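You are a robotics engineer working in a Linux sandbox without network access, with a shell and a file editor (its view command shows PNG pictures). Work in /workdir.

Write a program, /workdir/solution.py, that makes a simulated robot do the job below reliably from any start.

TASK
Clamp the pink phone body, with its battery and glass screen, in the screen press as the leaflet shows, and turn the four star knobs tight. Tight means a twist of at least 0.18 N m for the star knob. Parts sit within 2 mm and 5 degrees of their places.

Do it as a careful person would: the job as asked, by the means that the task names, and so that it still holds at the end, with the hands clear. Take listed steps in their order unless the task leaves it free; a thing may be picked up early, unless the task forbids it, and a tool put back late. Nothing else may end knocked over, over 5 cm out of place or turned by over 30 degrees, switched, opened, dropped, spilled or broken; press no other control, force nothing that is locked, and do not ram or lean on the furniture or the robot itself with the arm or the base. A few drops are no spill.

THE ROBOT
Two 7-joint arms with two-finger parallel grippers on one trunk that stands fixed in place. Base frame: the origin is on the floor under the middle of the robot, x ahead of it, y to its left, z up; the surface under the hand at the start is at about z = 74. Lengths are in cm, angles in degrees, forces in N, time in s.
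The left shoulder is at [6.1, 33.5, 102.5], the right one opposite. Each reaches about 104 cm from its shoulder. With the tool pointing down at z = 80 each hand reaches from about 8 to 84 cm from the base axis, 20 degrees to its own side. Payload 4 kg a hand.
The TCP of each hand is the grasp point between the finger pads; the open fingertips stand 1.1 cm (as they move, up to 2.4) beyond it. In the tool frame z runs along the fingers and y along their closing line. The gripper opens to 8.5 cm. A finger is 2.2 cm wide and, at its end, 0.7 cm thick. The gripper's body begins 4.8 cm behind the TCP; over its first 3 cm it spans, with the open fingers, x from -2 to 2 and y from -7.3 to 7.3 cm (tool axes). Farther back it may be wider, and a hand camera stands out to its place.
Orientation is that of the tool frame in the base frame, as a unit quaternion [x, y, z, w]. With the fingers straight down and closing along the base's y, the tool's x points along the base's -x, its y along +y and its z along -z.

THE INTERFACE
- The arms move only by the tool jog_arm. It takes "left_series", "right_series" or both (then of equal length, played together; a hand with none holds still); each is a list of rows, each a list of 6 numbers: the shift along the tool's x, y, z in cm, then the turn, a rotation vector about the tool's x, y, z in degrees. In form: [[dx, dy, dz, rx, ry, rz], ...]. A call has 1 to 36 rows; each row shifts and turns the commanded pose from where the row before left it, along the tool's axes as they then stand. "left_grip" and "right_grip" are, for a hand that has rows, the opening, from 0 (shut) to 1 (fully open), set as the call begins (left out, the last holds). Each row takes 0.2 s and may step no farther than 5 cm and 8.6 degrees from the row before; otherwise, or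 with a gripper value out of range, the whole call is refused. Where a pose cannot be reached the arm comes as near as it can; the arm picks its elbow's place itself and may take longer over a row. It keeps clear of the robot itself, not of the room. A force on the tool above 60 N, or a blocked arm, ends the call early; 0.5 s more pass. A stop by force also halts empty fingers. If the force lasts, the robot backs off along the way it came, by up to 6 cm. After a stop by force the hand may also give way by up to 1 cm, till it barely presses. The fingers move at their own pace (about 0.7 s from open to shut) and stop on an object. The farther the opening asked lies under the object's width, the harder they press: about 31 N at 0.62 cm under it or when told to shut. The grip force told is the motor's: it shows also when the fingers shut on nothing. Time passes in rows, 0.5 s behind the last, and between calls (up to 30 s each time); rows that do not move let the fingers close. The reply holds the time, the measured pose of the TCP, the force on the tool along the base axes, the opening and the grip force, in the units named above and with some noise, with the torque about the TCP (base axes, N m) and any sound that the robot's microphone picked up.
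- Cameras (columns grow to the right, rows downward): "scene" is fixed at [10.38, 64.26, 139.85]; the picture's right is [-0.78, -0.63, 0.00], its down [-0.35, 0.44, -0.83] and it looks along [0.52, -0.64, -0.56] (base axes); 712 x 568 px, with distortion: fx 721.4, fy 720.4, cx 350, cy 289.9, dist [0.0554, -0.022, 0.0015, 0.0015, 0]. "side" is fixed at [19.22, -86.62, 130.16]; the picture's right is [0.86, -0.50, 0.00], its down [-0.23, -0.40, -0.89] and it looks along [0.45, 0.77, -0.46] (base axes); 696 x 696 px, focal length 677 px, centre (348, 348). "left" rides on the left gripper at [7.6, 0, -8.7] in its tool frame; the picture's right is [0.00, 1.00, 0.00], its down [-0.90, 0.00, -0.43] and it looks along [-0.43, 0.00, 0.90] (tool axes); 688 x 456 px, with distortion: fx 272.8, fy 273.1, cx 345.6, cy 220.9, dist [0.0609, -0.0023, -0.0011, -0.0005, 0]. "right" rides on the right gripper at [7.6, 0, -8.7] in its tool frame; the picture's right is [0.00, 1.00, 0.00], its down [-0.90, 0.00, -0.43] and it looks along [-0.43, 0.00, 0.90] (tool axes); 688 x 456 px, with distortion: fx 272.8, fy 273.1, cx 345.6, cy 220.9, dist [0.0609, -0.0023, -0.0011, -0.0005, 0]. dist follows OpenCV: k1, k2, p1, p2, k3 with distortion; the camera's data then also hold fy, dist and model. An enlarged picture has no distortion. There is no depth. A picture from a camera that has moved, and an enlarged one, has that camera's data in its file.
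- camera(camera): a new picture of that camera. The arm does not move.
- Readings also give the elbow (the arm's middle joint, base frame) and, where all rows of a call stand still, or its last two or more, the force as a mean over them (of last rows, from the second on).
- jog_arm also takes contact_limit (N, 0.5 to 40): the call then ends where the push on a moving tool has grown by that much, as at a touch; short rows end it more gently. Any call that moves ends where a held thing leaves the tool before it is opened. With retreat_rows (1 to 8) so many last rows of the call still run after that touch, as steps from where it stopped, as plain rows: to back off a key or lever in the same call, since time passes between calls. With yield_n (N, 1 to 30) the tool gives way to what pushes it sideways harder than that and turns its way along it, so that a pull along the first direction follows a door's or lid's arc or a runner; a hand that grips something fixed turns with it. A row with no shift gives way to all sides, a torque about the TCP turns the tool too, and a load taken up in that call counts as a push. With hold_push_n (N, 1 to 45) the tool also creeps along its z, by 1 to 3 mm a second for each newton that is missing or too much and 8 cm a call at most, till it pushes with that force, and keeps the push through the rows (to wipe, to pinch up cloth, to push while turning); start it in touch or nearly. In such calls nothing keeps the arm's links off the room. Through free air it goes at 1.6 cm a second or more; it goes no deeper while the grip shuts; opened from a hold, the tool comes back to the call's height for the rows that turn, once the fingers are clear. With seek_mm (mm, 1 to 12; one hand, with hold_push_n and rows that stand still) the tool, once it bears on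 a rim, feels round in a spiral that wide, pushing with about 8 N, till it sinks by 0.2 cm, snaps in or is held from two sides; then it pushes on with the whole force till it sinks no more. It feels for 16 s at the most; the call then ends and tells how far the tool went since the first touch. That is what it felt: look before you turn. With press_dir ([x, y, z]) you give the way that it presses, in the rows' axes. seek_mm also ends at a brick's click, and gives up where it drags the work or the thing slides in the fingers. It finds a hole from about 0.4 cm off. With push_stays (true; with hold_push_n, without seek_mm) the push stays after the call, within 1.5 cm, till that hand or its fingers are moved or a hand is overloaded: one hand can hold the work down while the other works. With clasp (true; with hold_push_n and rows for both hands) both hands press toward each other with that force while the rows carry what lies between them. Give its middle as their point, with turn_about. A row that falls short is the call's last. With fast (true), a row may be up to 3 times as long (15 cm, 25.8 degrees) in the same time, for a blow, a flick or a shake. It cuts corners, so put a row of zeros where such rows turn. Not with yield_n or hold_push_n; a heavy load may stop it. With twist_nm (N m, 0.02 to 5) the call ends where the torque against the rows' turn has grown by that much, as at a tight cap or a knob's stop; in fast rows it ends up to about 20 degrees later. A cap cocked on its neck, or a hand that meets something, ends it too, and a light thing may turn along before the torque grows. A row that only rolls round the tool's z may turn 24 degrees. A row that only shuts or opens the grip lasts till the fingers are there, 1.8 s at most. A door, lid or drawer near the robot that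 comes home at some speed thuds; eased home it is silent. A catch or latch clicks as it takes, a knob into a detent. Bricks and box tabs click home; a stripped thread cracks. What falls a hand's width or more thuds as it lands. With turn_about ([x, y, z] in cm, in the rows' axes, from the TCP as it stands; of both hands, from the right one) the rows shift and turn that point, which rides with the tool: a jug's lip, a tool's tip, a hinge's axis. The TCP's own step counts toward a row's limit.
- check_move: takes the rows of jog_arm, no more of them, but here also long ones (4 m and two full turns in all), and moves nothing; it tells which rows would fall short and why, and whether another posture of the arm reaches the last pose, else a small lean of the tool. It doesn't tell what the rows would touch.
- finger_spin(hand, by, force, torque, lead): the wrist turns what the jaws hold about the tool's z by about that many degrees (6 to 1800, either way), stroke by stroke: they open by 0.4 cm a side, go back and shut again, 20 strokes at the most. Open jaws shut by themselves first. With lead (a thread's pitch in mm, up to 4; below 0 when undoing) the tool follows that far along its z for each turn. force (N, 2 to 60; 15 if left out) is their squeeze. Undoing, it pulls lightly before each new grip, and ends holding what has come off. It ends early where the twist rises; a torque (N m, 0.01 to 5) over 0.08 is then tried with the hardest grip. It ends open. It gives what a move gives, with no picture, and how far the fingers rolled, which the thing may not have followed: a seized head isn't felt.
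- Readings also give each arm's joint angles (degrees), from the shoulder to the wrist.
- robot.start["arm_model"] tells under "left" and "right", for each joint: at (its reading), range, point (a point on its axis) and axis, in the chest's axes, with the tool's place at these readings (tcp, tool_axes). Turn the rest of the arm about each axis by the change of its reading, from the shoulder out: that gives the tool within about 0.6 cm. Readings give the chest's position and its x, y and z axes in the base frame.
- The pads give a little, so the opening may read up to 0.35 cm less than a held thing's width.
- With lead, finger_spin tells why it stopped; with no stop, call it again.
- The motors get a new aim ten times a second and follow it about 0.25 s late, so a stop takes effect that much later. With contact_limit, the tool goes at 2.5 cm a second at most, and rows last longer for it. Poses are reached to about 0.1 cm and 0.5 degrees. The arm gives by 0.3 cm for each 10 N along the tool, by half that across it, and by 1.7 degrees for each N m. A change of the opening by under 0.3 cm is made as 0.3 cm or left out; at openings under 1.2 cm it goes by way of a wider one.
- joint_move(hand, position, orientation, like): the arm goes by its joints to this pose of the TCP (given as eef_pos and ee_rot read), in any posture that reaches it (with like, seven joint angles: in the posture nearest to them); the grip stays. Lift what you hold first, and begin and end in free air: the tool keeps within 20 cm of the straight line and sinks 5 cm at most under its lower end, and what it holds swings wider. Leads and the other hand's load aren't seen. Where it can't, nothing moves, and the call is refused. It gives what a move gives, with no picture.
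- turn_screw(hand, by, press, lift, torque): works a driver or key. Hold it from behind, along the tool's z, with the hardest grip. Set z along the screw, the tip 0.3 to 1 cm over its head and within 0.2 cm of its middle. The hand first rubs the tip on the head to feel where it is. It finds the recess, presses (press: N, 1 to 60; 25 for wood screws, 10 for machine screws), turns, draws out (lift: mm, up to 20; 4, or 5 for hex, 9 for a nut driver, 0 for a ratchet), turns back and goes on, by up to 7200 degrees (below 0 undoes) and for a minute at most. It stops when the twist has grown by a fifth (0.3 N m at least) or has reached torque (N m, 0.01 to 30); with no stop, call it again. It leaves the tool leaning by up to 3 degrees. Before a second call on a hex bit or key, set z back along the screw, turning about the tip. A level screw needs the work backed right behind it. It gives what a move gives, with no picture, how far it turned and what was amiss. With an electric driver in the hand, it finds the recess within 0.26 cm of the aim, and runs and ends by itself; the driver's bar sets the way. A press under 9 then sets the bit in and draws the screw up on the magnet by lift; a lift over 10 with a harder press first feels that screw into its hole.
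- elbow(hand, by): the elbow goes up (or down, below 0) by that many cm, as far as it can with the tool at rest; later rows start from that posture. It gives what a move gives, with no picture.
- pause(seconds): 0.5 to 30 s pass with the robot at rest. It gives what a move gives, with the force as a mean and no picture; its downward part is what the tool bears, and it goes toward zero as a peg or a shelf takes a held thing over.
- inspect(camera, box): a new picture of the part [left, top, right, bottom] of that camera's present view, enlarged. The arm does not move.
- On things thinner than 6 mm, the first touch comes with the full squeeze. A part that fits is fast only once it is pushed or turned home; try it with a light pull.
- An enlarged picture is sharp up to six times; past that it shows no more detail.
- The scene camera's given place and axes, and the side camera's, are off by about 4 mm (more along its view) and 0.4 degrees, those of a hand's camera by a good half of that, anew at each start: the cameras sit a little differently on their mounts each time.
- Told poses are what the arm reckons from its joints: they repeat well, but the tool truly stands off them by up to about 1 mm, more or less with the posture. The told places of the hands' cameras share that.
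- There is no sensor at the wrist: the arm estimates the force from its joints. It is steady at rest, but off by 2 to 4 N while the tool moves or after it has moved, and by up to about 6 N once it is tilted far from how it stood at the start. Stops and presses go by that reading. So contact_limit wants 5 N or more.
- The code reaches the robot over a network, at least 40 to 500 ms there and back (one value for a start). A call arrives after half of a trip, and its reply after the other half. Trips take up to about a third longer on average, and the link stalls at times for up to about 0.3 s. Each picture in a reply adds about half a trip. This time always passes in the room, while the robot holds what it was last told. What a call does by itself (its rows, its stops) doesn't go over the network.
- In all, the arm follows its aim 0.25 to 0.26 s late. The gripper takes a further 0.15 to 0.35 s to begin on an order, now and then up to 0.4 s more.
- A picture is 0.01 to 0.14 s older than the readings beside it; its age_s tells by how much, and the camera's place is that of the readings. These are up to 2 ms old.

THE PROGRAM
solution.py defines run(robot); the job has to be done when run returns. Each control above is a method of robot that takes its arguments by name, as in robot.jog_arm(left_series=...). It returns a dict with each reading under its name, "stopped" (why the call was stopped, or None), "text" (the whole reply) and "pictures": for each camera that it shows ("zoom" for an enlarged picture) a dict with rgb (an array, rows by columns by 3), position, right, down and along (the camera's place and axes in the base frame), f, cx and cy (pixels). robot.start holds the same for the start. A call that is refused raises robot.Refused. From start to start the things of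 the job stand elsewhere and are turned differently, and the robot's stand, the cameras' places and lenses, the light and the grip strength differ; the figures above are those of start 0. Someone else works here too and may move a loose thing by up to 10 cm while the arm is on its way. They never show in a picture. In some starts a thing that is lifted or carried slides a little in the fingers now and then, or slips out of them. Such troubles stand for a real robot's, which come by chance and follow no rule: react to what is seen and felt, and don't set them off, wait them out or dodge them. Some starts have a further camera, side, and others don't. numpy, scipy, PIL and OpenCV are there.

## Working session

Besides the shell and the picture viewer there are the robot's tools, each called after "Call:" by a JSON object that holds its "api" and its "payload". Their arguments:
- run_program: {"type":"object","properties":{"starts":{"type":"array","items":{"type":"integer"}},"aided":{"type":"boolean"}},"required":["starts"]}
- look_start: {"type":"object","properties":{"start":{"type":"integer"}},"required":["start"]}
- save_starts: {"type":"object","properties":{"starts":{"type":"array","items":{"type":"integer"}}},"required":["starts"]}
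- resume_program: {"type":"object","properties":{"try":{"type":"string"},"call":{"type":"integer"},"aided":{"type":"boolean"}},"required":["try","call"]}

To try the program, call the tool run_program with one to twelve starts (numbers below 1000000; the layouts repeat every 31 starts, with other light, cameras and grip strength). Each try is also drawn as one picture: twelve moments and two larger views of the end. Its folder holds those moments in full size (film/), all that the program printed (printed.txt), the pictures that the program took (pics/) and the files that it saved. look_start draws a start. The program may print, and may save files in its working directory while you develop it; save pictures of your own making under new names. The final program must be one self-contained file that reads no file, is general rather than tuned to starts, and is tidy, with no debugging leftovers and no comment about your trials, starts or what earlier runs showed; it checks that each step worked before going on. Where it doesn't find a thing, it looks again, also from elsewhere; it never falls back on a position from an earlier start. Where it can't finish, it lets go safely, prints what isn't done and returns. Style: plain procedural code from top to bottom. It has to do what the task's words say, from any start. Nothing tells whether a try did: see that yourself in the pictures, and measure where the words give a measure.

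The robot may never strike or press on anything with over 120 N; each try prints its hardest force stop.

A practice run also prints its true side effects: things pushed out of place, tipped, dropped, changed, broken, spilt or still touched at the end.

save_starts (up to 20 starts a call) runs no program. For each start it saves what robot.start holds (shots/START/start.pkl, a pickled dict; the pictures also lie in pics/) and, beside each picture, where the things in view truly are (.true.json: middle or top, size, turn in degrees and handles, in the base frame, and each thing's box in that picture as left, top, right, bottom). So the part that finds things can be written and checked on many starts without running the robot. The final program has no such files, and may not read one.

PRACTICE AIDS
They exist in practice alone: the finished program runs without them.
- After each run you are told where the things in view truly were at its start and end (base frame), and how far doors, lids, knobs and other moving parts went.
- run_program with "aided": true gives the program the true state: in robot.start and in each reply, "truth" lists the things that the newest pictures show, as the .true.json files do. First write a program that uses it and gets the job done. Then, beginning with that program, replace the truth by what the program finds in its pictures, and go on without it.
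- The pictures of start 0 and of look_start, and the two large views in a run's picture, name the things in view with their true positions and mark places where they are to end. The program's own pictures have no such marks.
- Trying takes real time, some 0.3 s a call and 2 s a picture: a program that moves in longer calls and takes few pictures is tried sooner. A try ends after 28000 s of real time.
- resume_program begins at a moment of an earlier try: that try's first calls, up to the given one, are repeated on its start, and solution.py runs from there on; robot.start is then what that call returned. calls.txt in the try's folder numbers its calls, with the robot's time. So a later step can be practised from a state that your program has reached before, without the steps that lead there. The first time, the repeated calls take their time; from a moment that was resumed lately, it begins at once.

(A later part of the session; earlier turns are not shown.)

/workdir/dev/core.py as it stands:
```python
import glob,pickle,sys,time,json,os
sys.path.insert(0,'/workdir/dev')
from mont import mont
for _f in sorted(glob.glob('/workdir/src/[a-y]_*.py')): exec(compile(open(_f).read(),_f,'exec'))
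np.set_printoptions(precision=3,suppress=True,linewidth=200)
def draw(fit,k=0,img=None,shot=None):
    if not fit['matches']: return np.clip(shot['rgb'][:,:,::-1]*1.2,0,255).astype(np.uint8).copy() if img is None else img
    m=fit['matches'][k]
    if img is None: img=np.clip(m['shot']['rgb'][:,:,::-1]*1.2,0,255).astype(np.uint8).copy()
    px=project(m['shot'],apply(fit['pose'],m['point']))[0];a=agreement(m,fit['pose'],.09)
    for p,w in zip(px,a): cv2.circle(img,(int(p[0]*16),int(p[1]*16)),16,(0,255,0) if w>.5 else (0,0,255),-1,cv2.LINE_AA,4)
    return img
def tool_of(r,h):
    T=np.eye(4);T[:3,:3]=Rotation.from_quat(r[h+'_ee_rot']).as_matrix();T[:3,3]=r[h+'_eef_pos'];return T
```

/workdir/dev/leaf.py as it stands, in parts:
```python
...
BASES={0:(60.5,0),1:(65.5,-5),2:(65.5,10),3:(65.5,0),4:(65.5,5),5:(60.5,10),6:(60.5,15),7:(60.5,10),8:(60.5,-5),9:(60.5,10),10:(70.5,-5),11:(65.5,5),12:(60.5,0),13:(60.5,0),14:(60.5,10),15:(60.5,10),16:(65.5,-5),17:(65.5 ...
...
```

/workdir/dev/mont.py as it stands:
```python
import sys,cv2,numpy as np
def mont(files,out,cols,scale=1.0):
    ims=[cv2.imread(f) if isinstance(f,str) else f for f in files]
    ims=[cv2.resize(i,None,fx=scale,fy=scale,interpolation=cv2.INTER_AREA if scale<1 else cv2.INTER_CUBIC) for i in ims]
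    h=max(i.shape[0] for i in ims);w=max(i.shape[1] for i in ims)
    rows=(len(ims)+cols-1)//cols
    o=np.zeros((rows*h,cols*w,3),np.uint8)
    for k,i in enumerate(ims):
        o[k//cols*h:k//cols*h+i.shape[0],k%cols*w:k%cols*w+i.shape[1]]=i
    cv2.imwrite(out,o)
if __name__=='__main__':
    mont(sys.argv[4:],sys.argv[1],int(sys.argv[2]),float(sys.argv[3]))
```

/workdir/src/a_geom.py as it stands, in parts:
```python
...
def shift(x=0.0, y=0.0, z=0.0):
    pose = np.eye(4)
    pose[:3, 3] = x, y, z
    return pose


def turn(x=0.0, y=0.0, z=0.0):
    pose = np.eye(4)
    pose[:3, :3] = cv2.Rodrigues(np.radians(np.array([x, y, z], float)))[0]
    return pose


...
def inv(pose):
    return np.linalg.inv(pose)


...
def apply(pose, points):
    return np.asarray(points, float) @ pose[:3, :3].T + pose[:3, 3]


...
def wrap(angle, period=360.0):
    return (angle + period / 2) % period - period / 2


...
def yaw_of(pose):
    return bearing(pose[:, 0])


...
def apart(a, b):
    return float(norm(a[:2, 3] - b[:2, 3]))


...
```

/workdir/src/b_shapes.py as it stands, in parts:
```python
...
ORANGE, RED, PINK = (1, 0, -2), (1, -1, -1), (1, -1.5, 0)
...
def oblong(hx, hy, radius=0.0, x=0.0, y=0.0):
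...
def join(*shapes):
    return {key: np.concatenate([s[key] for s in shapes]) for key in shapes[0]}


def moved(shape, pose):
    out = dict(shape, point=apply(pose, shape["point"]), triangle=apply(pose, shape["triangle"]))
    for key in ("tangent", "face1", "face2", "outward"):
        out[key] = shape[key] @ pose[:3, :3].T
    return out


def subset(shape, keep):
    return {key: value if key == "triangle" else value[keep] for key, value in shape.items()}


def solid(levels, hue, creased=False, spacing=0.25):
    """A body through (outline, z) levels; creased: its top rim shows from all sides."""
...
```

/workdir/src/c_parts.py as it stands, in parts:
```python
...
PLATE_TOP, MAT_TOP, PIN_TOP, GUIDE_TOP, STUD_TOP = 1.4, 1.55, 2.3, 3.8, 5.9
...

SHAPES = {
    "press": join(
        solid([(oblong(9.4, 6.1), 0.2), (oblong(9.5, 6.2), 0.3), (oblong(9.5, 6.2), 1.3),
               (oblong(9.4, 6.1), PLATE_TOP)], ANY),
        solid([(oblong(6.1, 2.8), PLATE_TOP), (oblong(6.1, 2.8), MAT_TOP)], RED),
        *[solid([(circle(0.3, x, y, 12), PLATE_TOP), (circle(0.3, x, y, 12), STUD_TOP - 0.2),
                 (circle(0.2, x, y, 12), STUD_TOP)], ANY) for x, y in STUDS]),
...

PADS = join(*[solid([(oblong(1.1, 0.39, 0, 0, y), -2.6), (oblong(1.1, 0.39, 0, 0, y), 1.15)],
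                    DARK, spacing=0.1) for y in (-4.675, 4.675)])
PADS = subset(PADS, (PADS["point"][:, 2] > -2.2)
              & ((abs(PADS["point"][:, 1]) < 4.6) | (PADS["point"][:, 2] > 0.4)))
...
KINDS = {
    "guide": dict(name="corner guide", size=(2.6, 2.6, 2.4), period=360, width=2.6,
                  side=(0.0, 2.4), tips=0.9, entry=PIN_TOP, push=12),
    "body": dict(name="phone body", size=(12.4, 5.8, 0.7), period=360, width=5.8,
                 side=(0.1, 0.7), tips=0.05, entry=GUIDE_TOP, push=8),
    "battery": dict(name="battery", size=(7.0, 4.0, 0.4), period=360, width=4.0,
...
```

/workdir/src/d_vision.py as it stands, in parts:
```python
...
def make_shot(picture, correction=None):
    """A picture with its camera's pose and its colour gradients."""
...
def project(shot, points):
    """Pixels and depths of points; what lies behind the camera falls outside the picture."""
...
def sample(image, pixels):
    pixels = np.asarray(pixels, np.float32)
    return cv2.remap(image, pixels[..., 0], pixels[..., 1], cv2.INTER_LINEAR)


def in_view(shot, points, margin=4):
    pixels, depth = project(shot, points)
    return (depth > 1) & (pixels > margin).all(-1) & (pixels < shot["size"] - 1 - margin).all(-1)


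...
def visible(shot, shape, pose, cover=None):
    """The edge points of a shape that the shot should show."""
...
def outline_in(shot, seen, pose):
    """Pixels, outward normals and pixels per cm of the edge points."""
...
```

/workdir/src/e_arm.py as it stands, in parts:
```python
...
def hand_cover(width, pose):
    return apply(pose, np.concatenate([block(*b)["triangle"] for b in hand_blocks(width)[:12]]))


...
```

View /workdir/view/a.png

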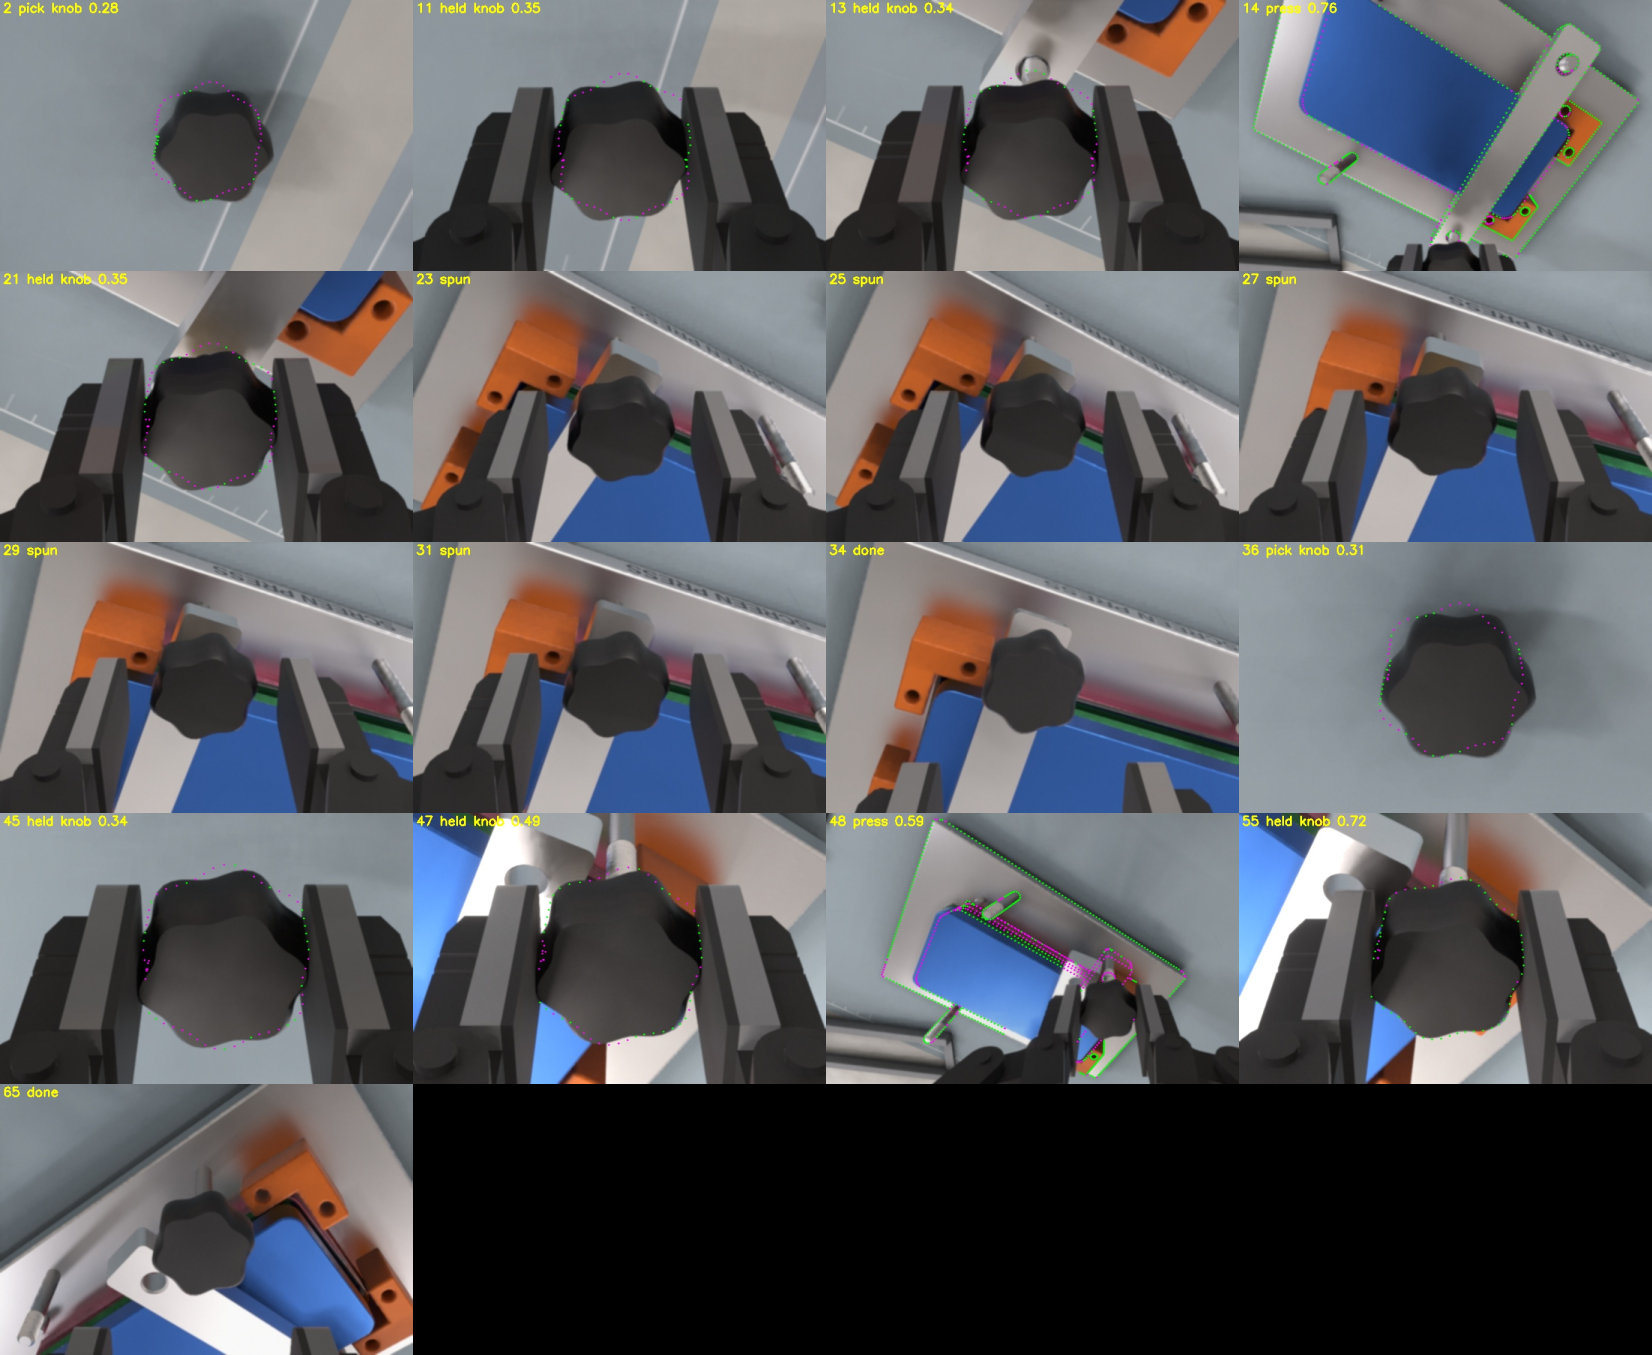

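```bash
cd /workdir && cat dev/leaf.py && python - <<'E'
import pickle
d=pickle.load(open('shots/0/start.pkl','rb'))
print(d.keys(), d['pictures']['left'].keys())
for s in range(22):
    d=pickle.load(open(f'shots/{s}/start.pkl','rb'))
    print(s,list(d['pictures']),d['chest position'],d['left_eef_pos'],d['right_eef_pos'],[round(x) for x in d['pictures']['scene']['position']],d['pictures']['left']['rgb'].shape,round(d['pictures']['left']['f']))
E
python dev/mont.py view/a.png 3 0.8 shots/{1,10,16}/pics/000_scene.png shots/{1,10,16}/pics/000_left.png
```

```text
from core import *
BASES={0:(60.5,0),1:(65.5,-5),2:(65.5,10),3:(65.5,0),4:(65.5,5),5:(60.5,10),6:(60.5,15),7:(60.5,10),8:(60.5,-5),9:(60.5,10),10:(70.5,-5),11:(65.5,5),12:(60.5,0),13:(60.5,0),14:(60.5,10),15:(60.5,10),16:(65.5,-5),17:(65.5,-5),18:(60.5,-5),19:(60.5,-5),20:(60.5,10),21:(65.5,5)}
if __name__=='__main__':
  ims=[]
  for s in range(22):
    d=pickle.load(open(f'shots/{s}/start.pkl','rb'));cams=d['pictures']
    c=cams['scene'] if cams['scene']['position'][1]<0 else cams['side']
    sh=make_shot(c);P0=shift(*BASES[s],74)@turn(z=-90)
    img=c['rgb'][:,:,::-1].copy()
    def poly(P,col): cv2.polylines(img,[np.round(project(sh,apply(P0,P))[0]).astype(np.int32)],True,col,1)
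    poly([[21,19.2,0],[21,32,27.2],[-21,32,27.2],[-21,19.2,0]],(0,0,255))
    poly([[21,19.2,0],[21,38,0],[60,38,0]],(255,0,0))
    poly(ring(oblong(9.5,6.2),1.2),(0,255,0))
    poly(ring(oblong(9,5,0,53,-5.5),6.9),(0,255,255))
    u,v=project(sh,apply(P0,[20,12,8]))[0].astype(int)
    ims.append(cv2.getRectSubPix(img,(400,400),(float(u),float(v))))
  mont(ims[:20],'view/a.png',5)
dict_keys(['stopped', 'text', 'clock', 'left_eef_pos', 'left_ee_rot', 'left_contact_force', 'left_ft_torque', 'left_gripper_width', 'left_finger_force', 'left_joint angles', 'left_elbow', 'right_eef_pos', 'right_ee_rot', 'right_contact_force', 'right_ft_torque', 'right_gripper_width', 'right_finger_force', 'right_joint angles', 'right_elbow', 'chest position', 'chest axes', 'pictures', 'arm_model']) dict_keys(['position', 'right', 'down', 'along', 'f', 'cx', 'cy', 'fy', 'dist', 'model', 'age_s', 'rgb'])
0 ['scene', 'right', 'left', 'side'] [-0.01, -0.0, 102.49] [44.48, 11.64, 107.06] [45.79, -29.39, 105.36] [10, 64, 140] (456, 688, 3) 273
1 ['scene', 'right', 'left', 'side'] [-0.01, -0.01, 102.47] [45.03, 9.33, 103.53] [45.64, -29.53, 106.04] [44, 64, 142] (456, 688, 3) 273
2 ['scene', 'right', 'left', 'side'] [-0.0, 0.0, 102.47] [53.76, 33.16, 100.08] [53.19, -11.09, 102.59] [77, -64, 158] (456, 688, 3) 273
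3 ['scene', 'right', 'left', 'side'] [-0.01, -0.01, 102.49] [50.82, 19.2, 101.82] [54.23, -33.75, 99.37] [89, 47, 160] (456, 688, 3) 273
4 ['scene', 'right', 'left', 'side'] [0.02, -0.01, 102.48] [54.47, 31.1, 98.73] [49.86, -21.61, 103.45] [30, -73, 141] (456, 688, 3) 273
5 ['scene', 'right', 'left', 'side'] [0.0, -0.0, 102.47] [41.86, 19.07, 108.76] [52.39, -14.47, 103.58] [20, 115, 155] (456, 688, 3) 273
6 ['scene', 'right', 'left', 'side'] [0.01, -0.01, 102.47] [51.85, 35.98, 104.7] [45.72, -4.88, 101.65] [-19, 93, 159] (456, 688, 3) 273
7 ['scene', 'right', 'left', 'side'] [-0.01, -0.01, 102.47] [47.03, 27.25, 101.2] [52.25, -14.68, 101.02] [23, 115, 163] (456, 688, 3) 273
8 ['scene', 'right', 'left', 'side'] [-0.01, 0.01, 102.49] [53.13, 11.57, 98.91] [47.08, -27.13, 104.46] [26, -77, 146] (456, 688, 3) 273
9 ['scene', 'right', 'left', 'side'] [0.0, -0.01, 102.48] [47.18, 26.98, 105.96] [44.93, -9.79, 107.84] [26, -56, 154] (456, 688, 3) 273
10 ['scene', 'right', 'left', 'side'] [-0.0, -0.0, 102.47] [44.23, 12.78, 108.01] [45.96, -29.0, 107.06] [29, 98, 156] (456, 688, 3) 273
11 ['scene', 'right', 'left', 'side'] [-0.02, -0.0, 102.48] [51.52, 26.31, 99.1] [45.36, -7.38, 108.02] [45, -67, 136] (456, 688, 3) 273
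12 ['scene', 'right', 'left', 'side'] [0.02, 0.0, 102.48] [44.56, 11.42, 105.6] [49.39, -30.41, 101.44] [5, 99, 156] (456, 688, 3) 273
13 ['scene', 'right', 'left', 'side'] [0.02, -0.0, 102.48] [41.89, 19.0, 106.98] [42.11, -18.55, 107.45] [32, -78, 136] (456, 688, 3) 273
14 ['scene', 'right', 'left', 'side'] [0.01, 0.0, 102.48] [52.06, 15.61, 99.3] [49.88, -21.59, 100.24] [17, 113, 152] (456, 688, 3) 273
15 ['scene', 'right', 'left', 'side'] [-0.0, 0.0, 102.48] [47.6, 26.21, 101.8] [45.02, -9.49, 105.74] [30, -74, 143] (456, 688, 3) 273
16 ['scene', 'right', 'left', 'side'] [-0.02, 0.0, 102.5] [50.17, 20.71, 103.08] [50.21, -20.67, 101.37] [36, -74, 155] (456, 688, 3) 273
17 ['scene', 'right', 'left', 'side'] [-0.02, -0.01, 102.48] [51.5, 17.31, 99.67] [46.4, -28.27, 107.98] [30, -80, 147] (456, 688, 3) 273
18 ['scene', 'right', 'left', 'side'] [0.01, 0.0, 102.47] [45.51, 6.78, 108.77] [46.91, -41.59, 101.89] [32, 59, 139] (456, 688, 3) 273
19 ['scene', 'right', 'left', 'side'] [-0.01, 0.02, 102.47] [37.56, 2.27, 100.77] [45.16, -30.3, 105.77] [30, 64, 141] (456, 688, 3) 273
20 ['scene', 'right', 'left', 'side'] [0.02, 0.01, 102.49] [49.94, 21.46, 104.78] [43.34, -15.36, 108.25] [28, -65, 146] (456, 688, 3) 273
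21 ['scene', 'right', 'left', 'side'] [-0.01, 0.0, 102.48] [51.04, 18.69, 100.58] [49.9, -21.63, 104.95] [40, -78, 143] (456, 688, 3) 273
```

View /workdir/view/a.png

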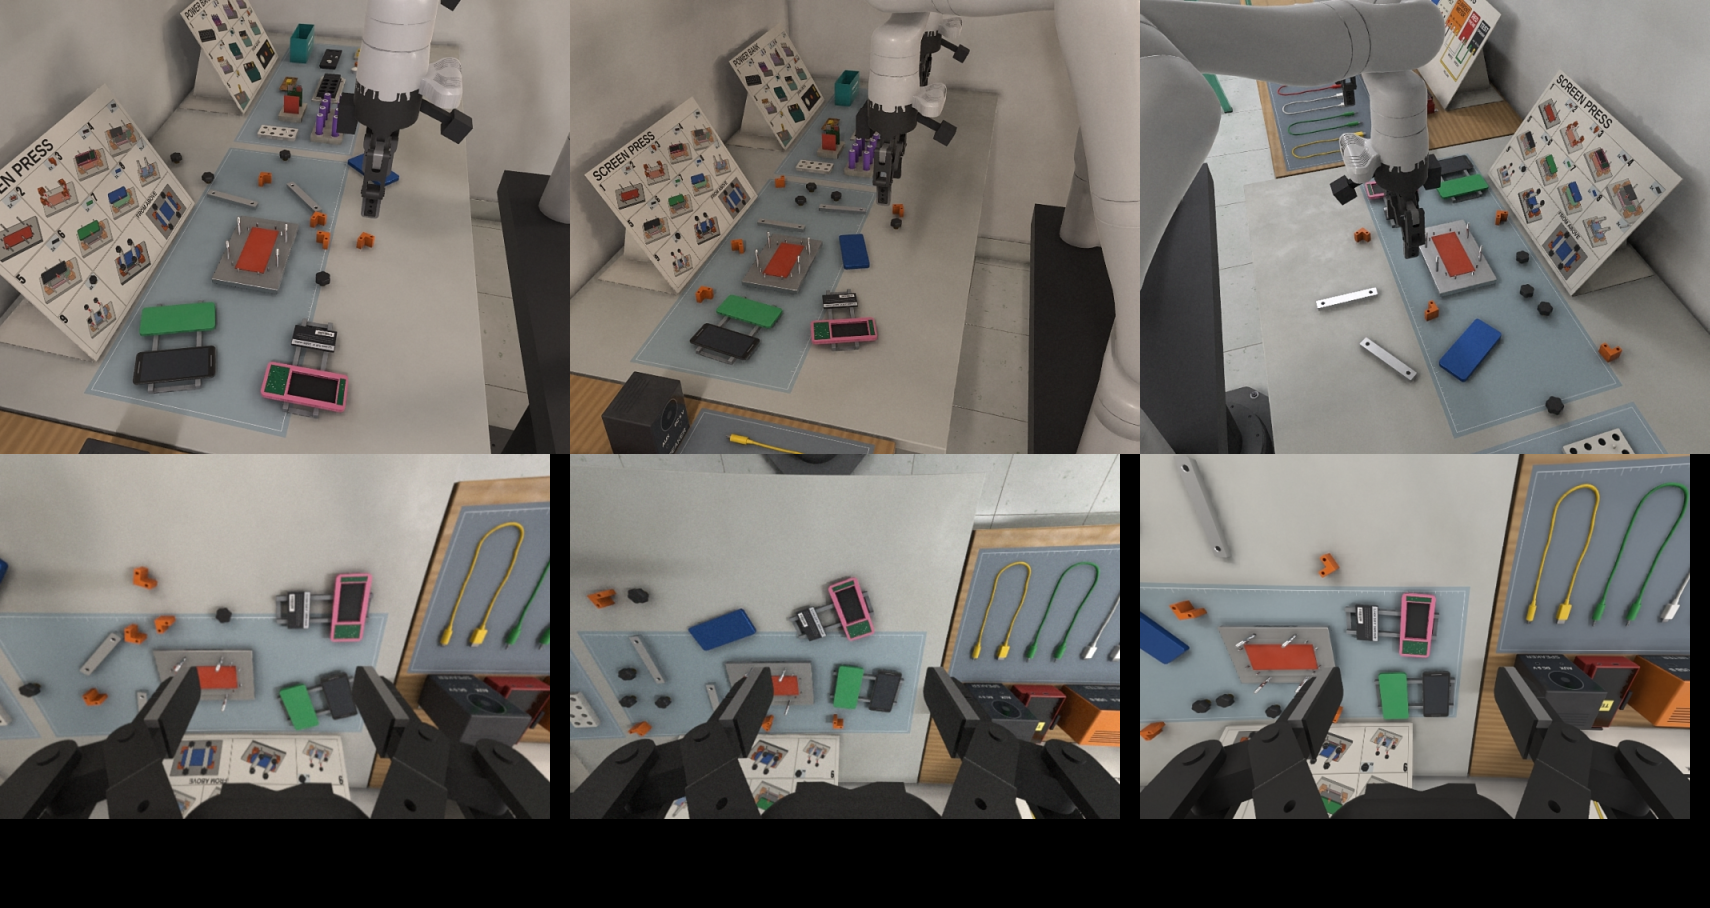

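```bash
cd /workdir && cat >> src/d_vision.py <<'E'
def likeness(rgb, tone):
    """From 0 to 1, how well colours agree with a tone: a hue angle, "dark" or "grey"."""
    red, green, blue = np.moveaxis(np.log(np.maximum(rgb, 0) + 12), -1, 0)
    u, v = red - green, (red + green - 2 * blue) / np.sqrt(3)
    strength = np.hypot(u, v)
    if tone == "dark":
        return np.interp(strength, (0.35, 0.55), (1, 0)) * np.interp(rgb.max(-1), (70, 110), (1, 0.3))
    if tone == "grey":
        return np.interp(strength, (0.3, 0.45), (1, 0)) * np.interp(rgb.max(-1), (45, 70), (0, 1))
    return (np.interp(strength, (0.15, 0.4), (0, 1))
            * np.interp(abs(wrap(np.degrees(np.arctan2(v, u)) - tone)), (18, 32), (1, 0)))


def tone_share(shot, kind, pose, cover=None):
    """How much of the band just inside a part's outline has the part's colour."""
    seen = visible(shot, SKINS[kind], pose, cover)
    if len(seen["point"]) < 8:
        return 0.0
    pixels, normals, scale = outline_in(shot, seen, pose)
    inside = pixels - 0.25 * scale[:, None] * normals
    return float(likeness(sample(shot["rgb"], inside[None]), TONES[kind]).mean())


def top_view(shot, centre, reach):
    """The square round a point as seen from straight above: colours, and edges by their doubled angle."""
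    line = np.arange(-reach, reach, CELL)
    points = np.dstack(np.meshgrid(line, line, [0.0])) + centre
    pixels = project(shot, points)[0]
    free = np.ones(shot["rgb"].shape[:2], np.uint8)
    corners, depths = project(shot, shot["cover"])
    for triangle in corners[(depths > 1).all(1)]:
        cv2.fillConvexPoly(free, triangle.round().astype(np.int32), 0)
    valid = cv2.erode(in_view(shot, points) * sample(free, pixels), np.ones((3, 3)))
    rgb = cv2.GaussianBlur(sample(shot["rgb"], pixels), (0, 0), 0.6)
    gx, gy = cv2.Sobel(rgb, cv2.CV_32F, 1, 0) / 8, cv2.Sobel(rgb, cv2.CV_32F, 0, 1) / 8
    weight = valid / ((gx * gx + gy * gy).sum(2) + 16)
    return {"point": points, "valid": valid, "rgb": rgb,
            "cos": (gx * gx - gy * gy).sum(2) * weight, "sin": 2 * (gx * gy).sum(2) * weight}


def stamp(image, points, weights):
    """At each cell, the weighted sum of the image over the points set down round it."""
    half = int(abs(points[:, :2]).max() / CELL) + 3
    kernel = np.zeros((2 * half + 1, 2 * half + 1), np.float32)
    x, y = (points[:, :2] / CELL + half).round().astype(int).T
    np.add.at(kernel, (y, x), weights)
    return cv2.filter2D(image.astype(np.float32), -1, cv2.GaussianBlur(kernel, (3, 3), 0.6),
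                        borderType=cv2.BORDER_CONSTANT)


def proposals(shot, kind, centre, reach):
    """Likely poses of an upright part whose foot is as high as the centre, the best first."""
    skin = SKINS[kind]
    top = skin["point"][:, 2].max()
    rim = subset(skin, skin["point"][:, 2] > top - 0.01)
    view = top_view(shot, centre + (0, 0, top), reach)
    colour = likeness(view["rgb"], TONES[kind]) * view["valid"]
    weights = rim["length"] / rim["length"].sum()
    yaws = {"guide": range(0, 360, 15), "knob": range(0, 60, 20)}.get(kind, range(0, 180, 4))
    scores = []
    for yaw in yaws:
        turned = moved(rim, turn(z=yaw))
        tx, ty = turned["tangent"][:, :2].T
        outline = (stamp(view["cos"], turned["point"], weights * (ty * ty - tx * tx))
                   + stamp(view["sin"], turned["point"], weights * -2 * tx * ty))
        band = np.concatenate([turned["point"][:, :2] + inset * np.c_[-ty, tx] for inset in (0.25, 0.5)])
        scores.append(outline * stamp(colour, band, np.tile(weights / 2, 2)))
    best, found = np.max(scores, 0), []
    while best.max() > 0.18 and len(found) < 8:
        at = np.unravel_index(best.argmax(), best.shape)
        pose = shift(*view["point"][at][:2], centre[2]) @ turn(z=yaws[np.argmax([s[at] for s in scores])])
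        found.append((float(best.max()), pose))
        best[(abs(apply(inv(pose), view["point"])) < abs(rim["point"]).max(0) + 1).all(2)] = 0
    return found


E
python - <<'E'
p='src/c_parts.py';s=open(p).read()
s=s.replace('''

PADS = join(''','''
# A skin is the outside of a part that has one tone; of the press, it is the rubber mat.
TONES = {"press": 42, "guide": 65, "body": 4, "battery": "dark", "glass": "dark", "foam": 175,
         "plate": -120, "bar": "grey", "knob": "dark"}
SKINS = {kind: subset(shape, (shape["face1"] != shape["face2"]).any(1)) for kind, shape in SHAPES.items()}
SKINS["press"] = MAT
CELL = 0.25

PADS = join(''',1)
s=s.replace('''SHAPES = {
''','''MAT = solid([(oblong(6.1, 2.8), PLATE_TOP), (oblong(6.1, 2.8), MAT_TOP)], RED)
SHAPES = {
''',1).replace('''        solid([(oblong(6.1, 2.8), PLATE_TOP), (oblong(6.1, 2.8), MAT_TOP)], RED),
''','''        MAT,
''')
open(p,'w').write(s)
E
cat > dev/p1.py <<'E'
from core import *
from leaf import BASES
def truth(s):
    T={}
    for f in glob.glob(f'shots/{s}/pics/*.true.json'):
        for t in json.load(open(f))['things']: T[(t['name'],tuple(t['centre']))]=t
    out=[]
    for t in T.values():
        for kind,spec in KINDS.items():
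            if spec['name'] in t['name']: out.append({'kind':kind,'pose':shift(*t['centre'][:2],t['foot_top_z'][0])@turn(z=t['yaw']+{'bar':90,'knob':30}.get(kind,0))})
    return out
if __name__=='__main__':
  H={}
  for s in range(22):
    d=pickle.load(open(f'shots/{s}/start.pkl','rb'));P0=shift(*BASES[s],74)@turn(z=-90)
    T=truth(s)+[{'kind':'press','pose':P0}]
    for c in ('left','right'):
        sh=make_shot(d['pictures'][c]);sh['cover']=hand_cover(8.5,tool_of(d,c))
        for p in T:
            seen=visible(sh,SKINS[p['kind']],p['pose'])
            if seen['length'].sum()<7: continue
            px,n,sc=outline_in(sh,seen,p['pose']);rgb=np.median(sample(sh['rgb'],(px-.35*sc[:,None]*n)[None])[0],0)
            r,g,b=np.log(rgb+12);u,v=r-g,(r+g-2*b)/3**.5
            H.setdefault(p['kind'],[]).append((np.degrees(np.arctan2(v,u))%360 if p['kind'] in('foam','plate') else np.degrees(np.arctan2(v,u)),np.hypot(u,v),rgb.max()))
  for k,v in H.items(): print(k,len(v),np.percentile(v,(2,15,50,85,98),axis=0).T.round(2).tolist())
E
python dev/p1.py
```

```text
guide 144 [[49.5, 54.71, 59.12, 62.58, 69.07], [0.54, 0.73, 0.89, 1.06, 1.12], [83.14, 98.48, 110.33, 125.95, 141.58]]
body 31 [[-14.63, -0.2, 7.71, 16.18, 21.43], [0.15, 0.27, 0.38, 0.48, 0.54], [78.77, 122.24, 142.08, 154.1, 165.9]]
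battery 39 [[-153.56, -126.8, -40.53, 52.04, 62.54], [0.01, 0.02, 0.04, 0.1, 0.19], [55.42, 66.37, 87.94, 110.93, 131.68]]
glass 38 [[-141.47, -124.73, -96.52, 62.22, 148.65], [0.01, 0.02, 0.04, 0.09, 0.17], [37.92, 41.53, 47.06, 57.25, 72.43]]
foam 42 [[157.61, 170.38, 174.88, 180.19, 190.34], [0.31, 0.49, 0.56, 0.62, 0.67], [55.98, 94.08, 106.5, 115.39, 121.73]]
plate 36 [[237.75, 241.37, 242.69, 245.37, 253.24], [0.54, 0.7, 0.81, 0.87, 0.97], [63.27, 77.83, 85.95, 98.44, 119.39]]
bar 81 [[-169.82, -133.18, 42.17, 66.18, 119.94], [0.01, 0.02, 0.04, 0.09, 0.16], [73.09, 90.9, 109.46, 125.19, 167.08]]
knob 137 [[-158.71, -124.71, -36.78, 62.15, 126.94], [0.01, 0.02, 0.05, 0.09, 0.22], [30.14, 35.07, 37.78, 43.92, 51.25]]
press 44 [[37.91, 39.99, 41.81, 44.01, 45.12], [0.62, 0.78, 0.85, 0.99, 1.05], [102.41, 112.31, 119.88, 126.46, 135.69]]
```

```bash
cd /workdir && sed -i 's/"guide": 65, "body": 4/"guide": 60, "body": 6/; s/"plate": -120/"plate": -117/' src/c_parts.py && sed -i 's/(18, 32), (1, 0)/(15, 27), (1, 0)/; s/np.interp(strength, (0.15, 0.4), (0, 1))/np.interp(strength, (0.15, 0.35), (0, 1))/' src/d_vision.py && cat > dev/p2.py <<'E'
from p1 import *
R={}
t0=time.time();n=0
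for s in range(0,22,2):
    d=pickle.load(open(f'shots/{s}/start.pkl','rb'));P0=shift(*BASES[s],74)@turn(z=-90)
    T=truth(s)+[{'kind':'press','pose':P0}]
    for c in ('left','right'):
        sh=make_shot(d['pictures'][c]);sh['cover']=hand_cover(8.5,tool_of(d,c));n+=1
        ctr=np.array([60,d[c+'_eef_pos'][1],74.])
        for kind in TONES:
            z=1 if kind in('body','battery','glass','foam') else 0
            pr=proposals(sh,kind,ctr+(0,0,z),32)
            r=R.setdefault(kind,{'true':[],'false':[],'miss':[],'err':[]})
            mine=[p for p in T if p['kind']==kind]
            for sc,P in pr:
                m=min(mine,key=lambda p:apart(p['pose'],P),default=None)
                L=inv(P0)@P
                if m and apart(m['pose'],P)<1.6: r['true'].append(sc);r['err'].append((apart(m['pose'],P),abs(wrap(yaw_of(P)-yaw_of(m['pose']),{'guide':360,'knob':60}.get(kind,180)))))
                elif -40<L[0,3]<43 and -33<L[1,3]<18: r['false'].append(sc)
            for m in mine:
                if abs(m['pose'][:2,3]-ctr[:2]).max()<27 and not any(apart(m['pose'],P)<1.6 for _,P in pr):
                    vis=visible(sh,SKINS[kind],m['pose'])['length'].sum()/max(1,visible(dict(sh,cover=np.zeros((0,3,3)),size=sh['size']*9,centre=sh['centre']*9),SKINS[kind],m['pose'])['length'].sum())
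                    if vis>.85:r['miss'].append((s,c,m['pose'][:2,3].round().tolist()))
print((time.time()-t0)/n)
for k,r in R.items(): print(k,'true',len(r['true']),np.percentile(r['true'],(5,25,50)),'false',len(r['false']),np.percentile(r['false']+[0],(50,90,100)),'err',np.percentile(r['err'],(50,95),axis=0).T.ravel(),'miss',r['miss'])
E
python dev/p2.py
```

```text
3.2419202544472436
press true 19 [0.259 0.508 0.683] false 0 [0. 0. 0.] err [0.273 0.605 2.    2.   ] miss []
guide true 50 [0.34  0.425 0.477] false 73 [0.276 0.319 0.475] err [ 0.269  1.049  3.    10.55 ] miss [(20, 'left', [50.0, -2.0])]
body true 11 [0.376 0.621 0.672] false 0 [0. 0. 0.] err [0.245 0.555 1.    1.5  ] miss []
battery true 11 [0.5   0.538 0.552] false 96 [0.344 0.623 0.849] err [1.167 1.282 2.    4.5  ] miss []
glass true 11 [0.241 0.362 0.451] false 82 [0.221 0.388 0.459] err [0.465 0.785 1.    5.   ] miss []
foam true 10 [0.755 0.779 0.788] false 0 [0. 0. 0.] err [0.298 0.661 1.    2.   ] miss []
plate true 14 [0.253 0.84  0.882] false 8 [0.203 0.232 0.274] err [0.263 0.735 1.    2.35 ] miss []
bar true 23 [0.591 0.713 0.775] false 98 [0.559 0.696 0.818] err [0.307 1.46  1.    2.   ] miss []
knob true 43 [0.503 0.545 0.6  ] false 67 [0.309 0.373 0.463] err [ 0.626  1.269  7.    19.7  ] miss []
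```

```bash
cd /workdir && python - <<'E'
import pickle,sys
sys.path.insert(0,'dev')
v=pickle.load(open('runs/004_start0/views.pkl','rb'))
print(type(v),len(v))
for x in (v.items() if isinstance(v,dict) else v):
    print([type(y).__name__ if not isinstance(y,str) else y for y in x][:4],end=' ; ')
E
python dev/mont.py view/a.png 2 1.2 runs/004_start0/pics/002_left.png runs/004_start0/pics/003_zoom.png runs/004_start0/pics/011_zoom.png runs/004_start0/pics/012_zoom.png
```

```text
<class 'dict'> 50
['leaf', 'dict'] ; ['leaf0', 'dict'] ; ['leaf1', 'dict'] ; ['leaf2', 'dict'] ; ['leaf3', 'dict'] ; ['leaf4', 'dict'] ; ['leaf5', 'dict'] ; ['leaf6', 'dict'] ; ['leaf7', 'dict'] ; ['leaf8', 'dict'] ; ['base_top', 'dict'] ; ['base_top_full', 'dict'] ; ['base_60', 'dict'] ; ['base_60_full', 'dict'] ; ['base_60b', 'dict'] ; ['base_60b_full', 'dict'] ; ['body_top', 'dict'] ; ['body_top_full', 'dict'] ; ['body_45', 'dict'] ; ['body_45_full', 'dict'] ; ['bat_top', 'dict'] ; ['bat_top_full', 'dict'] ; ['bat_45', 'dict'] ; ['bat_45_full', 'dict'] ; ['glass_top', 'dict'] ; ['glass_top_full', 'dict'] ; ['glass_45', 'dict'] ; ['glass_45_full', 'dict'] ; ['foam_45', 'dict'] ; ['foam_45_full', 'dict'] ; ['guide_top', 'dict'] ; ['guide_top_full', 'dict'] ; ['guide_50', 'dict'] ; ['guide_50_full', 'dict'] ; ['knob_top', 'dict'] ; ['knob_top_full', 'dict'] ; ['knob_70', 'dict'] ; ['knob_70_full', 'dict'] ; ['bar_top', 'dict'] ; ['bar_top_full', 'dict'] ; ['bar_50', 'dict'] ; ['bar_50_full', 'dict'] ; ['plate_top', 'dict'] ; ['plate_top_full', 'dict'] ; ['plate_50', 'dict'] ; ['plate_50_full', 'dict'] ; ['base_topR', 'dict'] ; ['base_topR_full', 'dict'] ; ['base_60R', 'dict'] ; ['base_60R_full', 'dict'] ; 
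```

View /workdir/view/a.png

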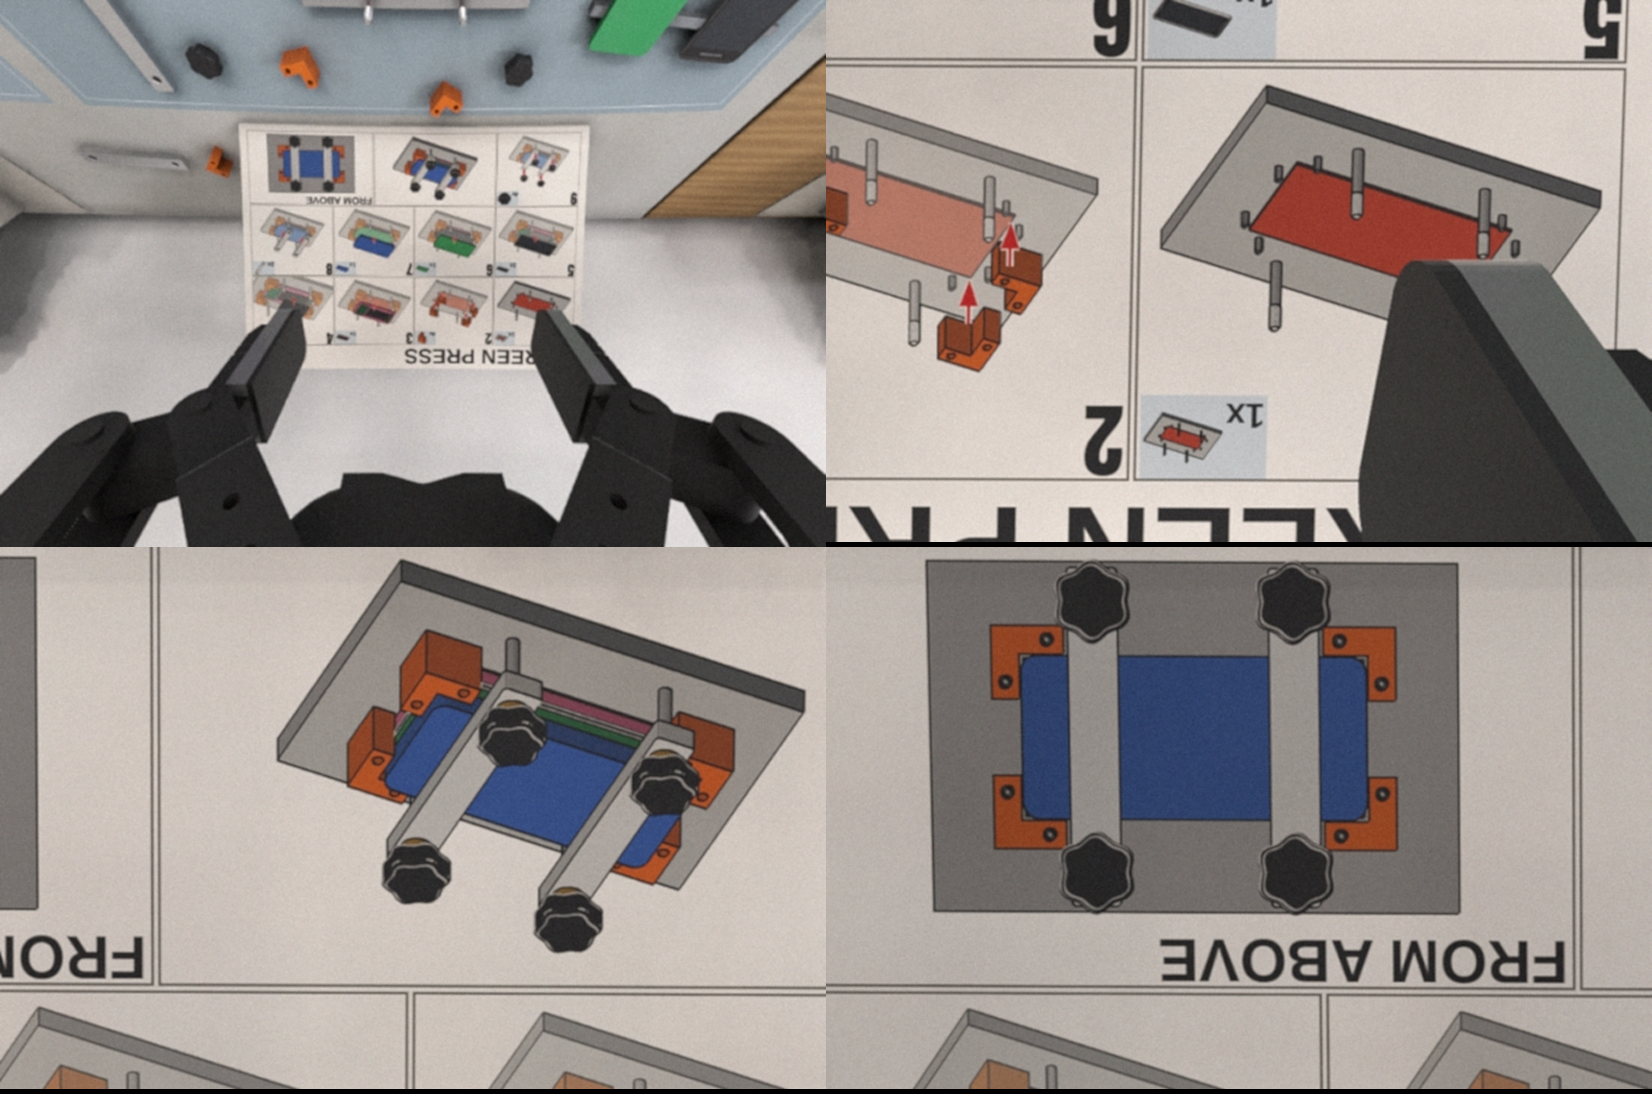

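```bash
cd /workdir && cat > dev/t2.py <<'E'
from p1 import *
v=pickle.load(open('runs/004_start0/views.pkl','rb'))
L=shift(60.5,0,74)@turn(z=-90)@shift(y=19.2)@turn(x=62)
d=pickle.load(open('shots/0/start.pkl','rb'))
ims=[]
for pic in (v['leaf'],d['pictures']['scene']):
    sh=make_shot(pic)
    X,Y=np.meshgrid(np.arange(-25,25,1/16),np.arange(33,-3,-1/16))
    img=sample(sh['rgb'],project(sh,apply(L,np.dstack([X,Y,0*X])))[0])[:,:,::-1].clip(0,255).astype(np.uint8).copy()
    for x in range(-25,25,5): cv2.line(img,((x+25)*16,0),((x+25)*16,999),(0,255,0));cv2.putText(img,str(x),((x+25)*16,12),0,.4,(0,0,255))
    for y in range(0,33,5): cv2.line(img,(0,(33-y)*16),(999,(33-y)*16),(0,255,0));cv2.putText(img,str(y),(0,(33-y)*16),0,.4,(0,0,255))
    ims.append(img)
mont(ims,'view/a.png',2)
E
python dev/t2.py
```

```text
(no output)
```

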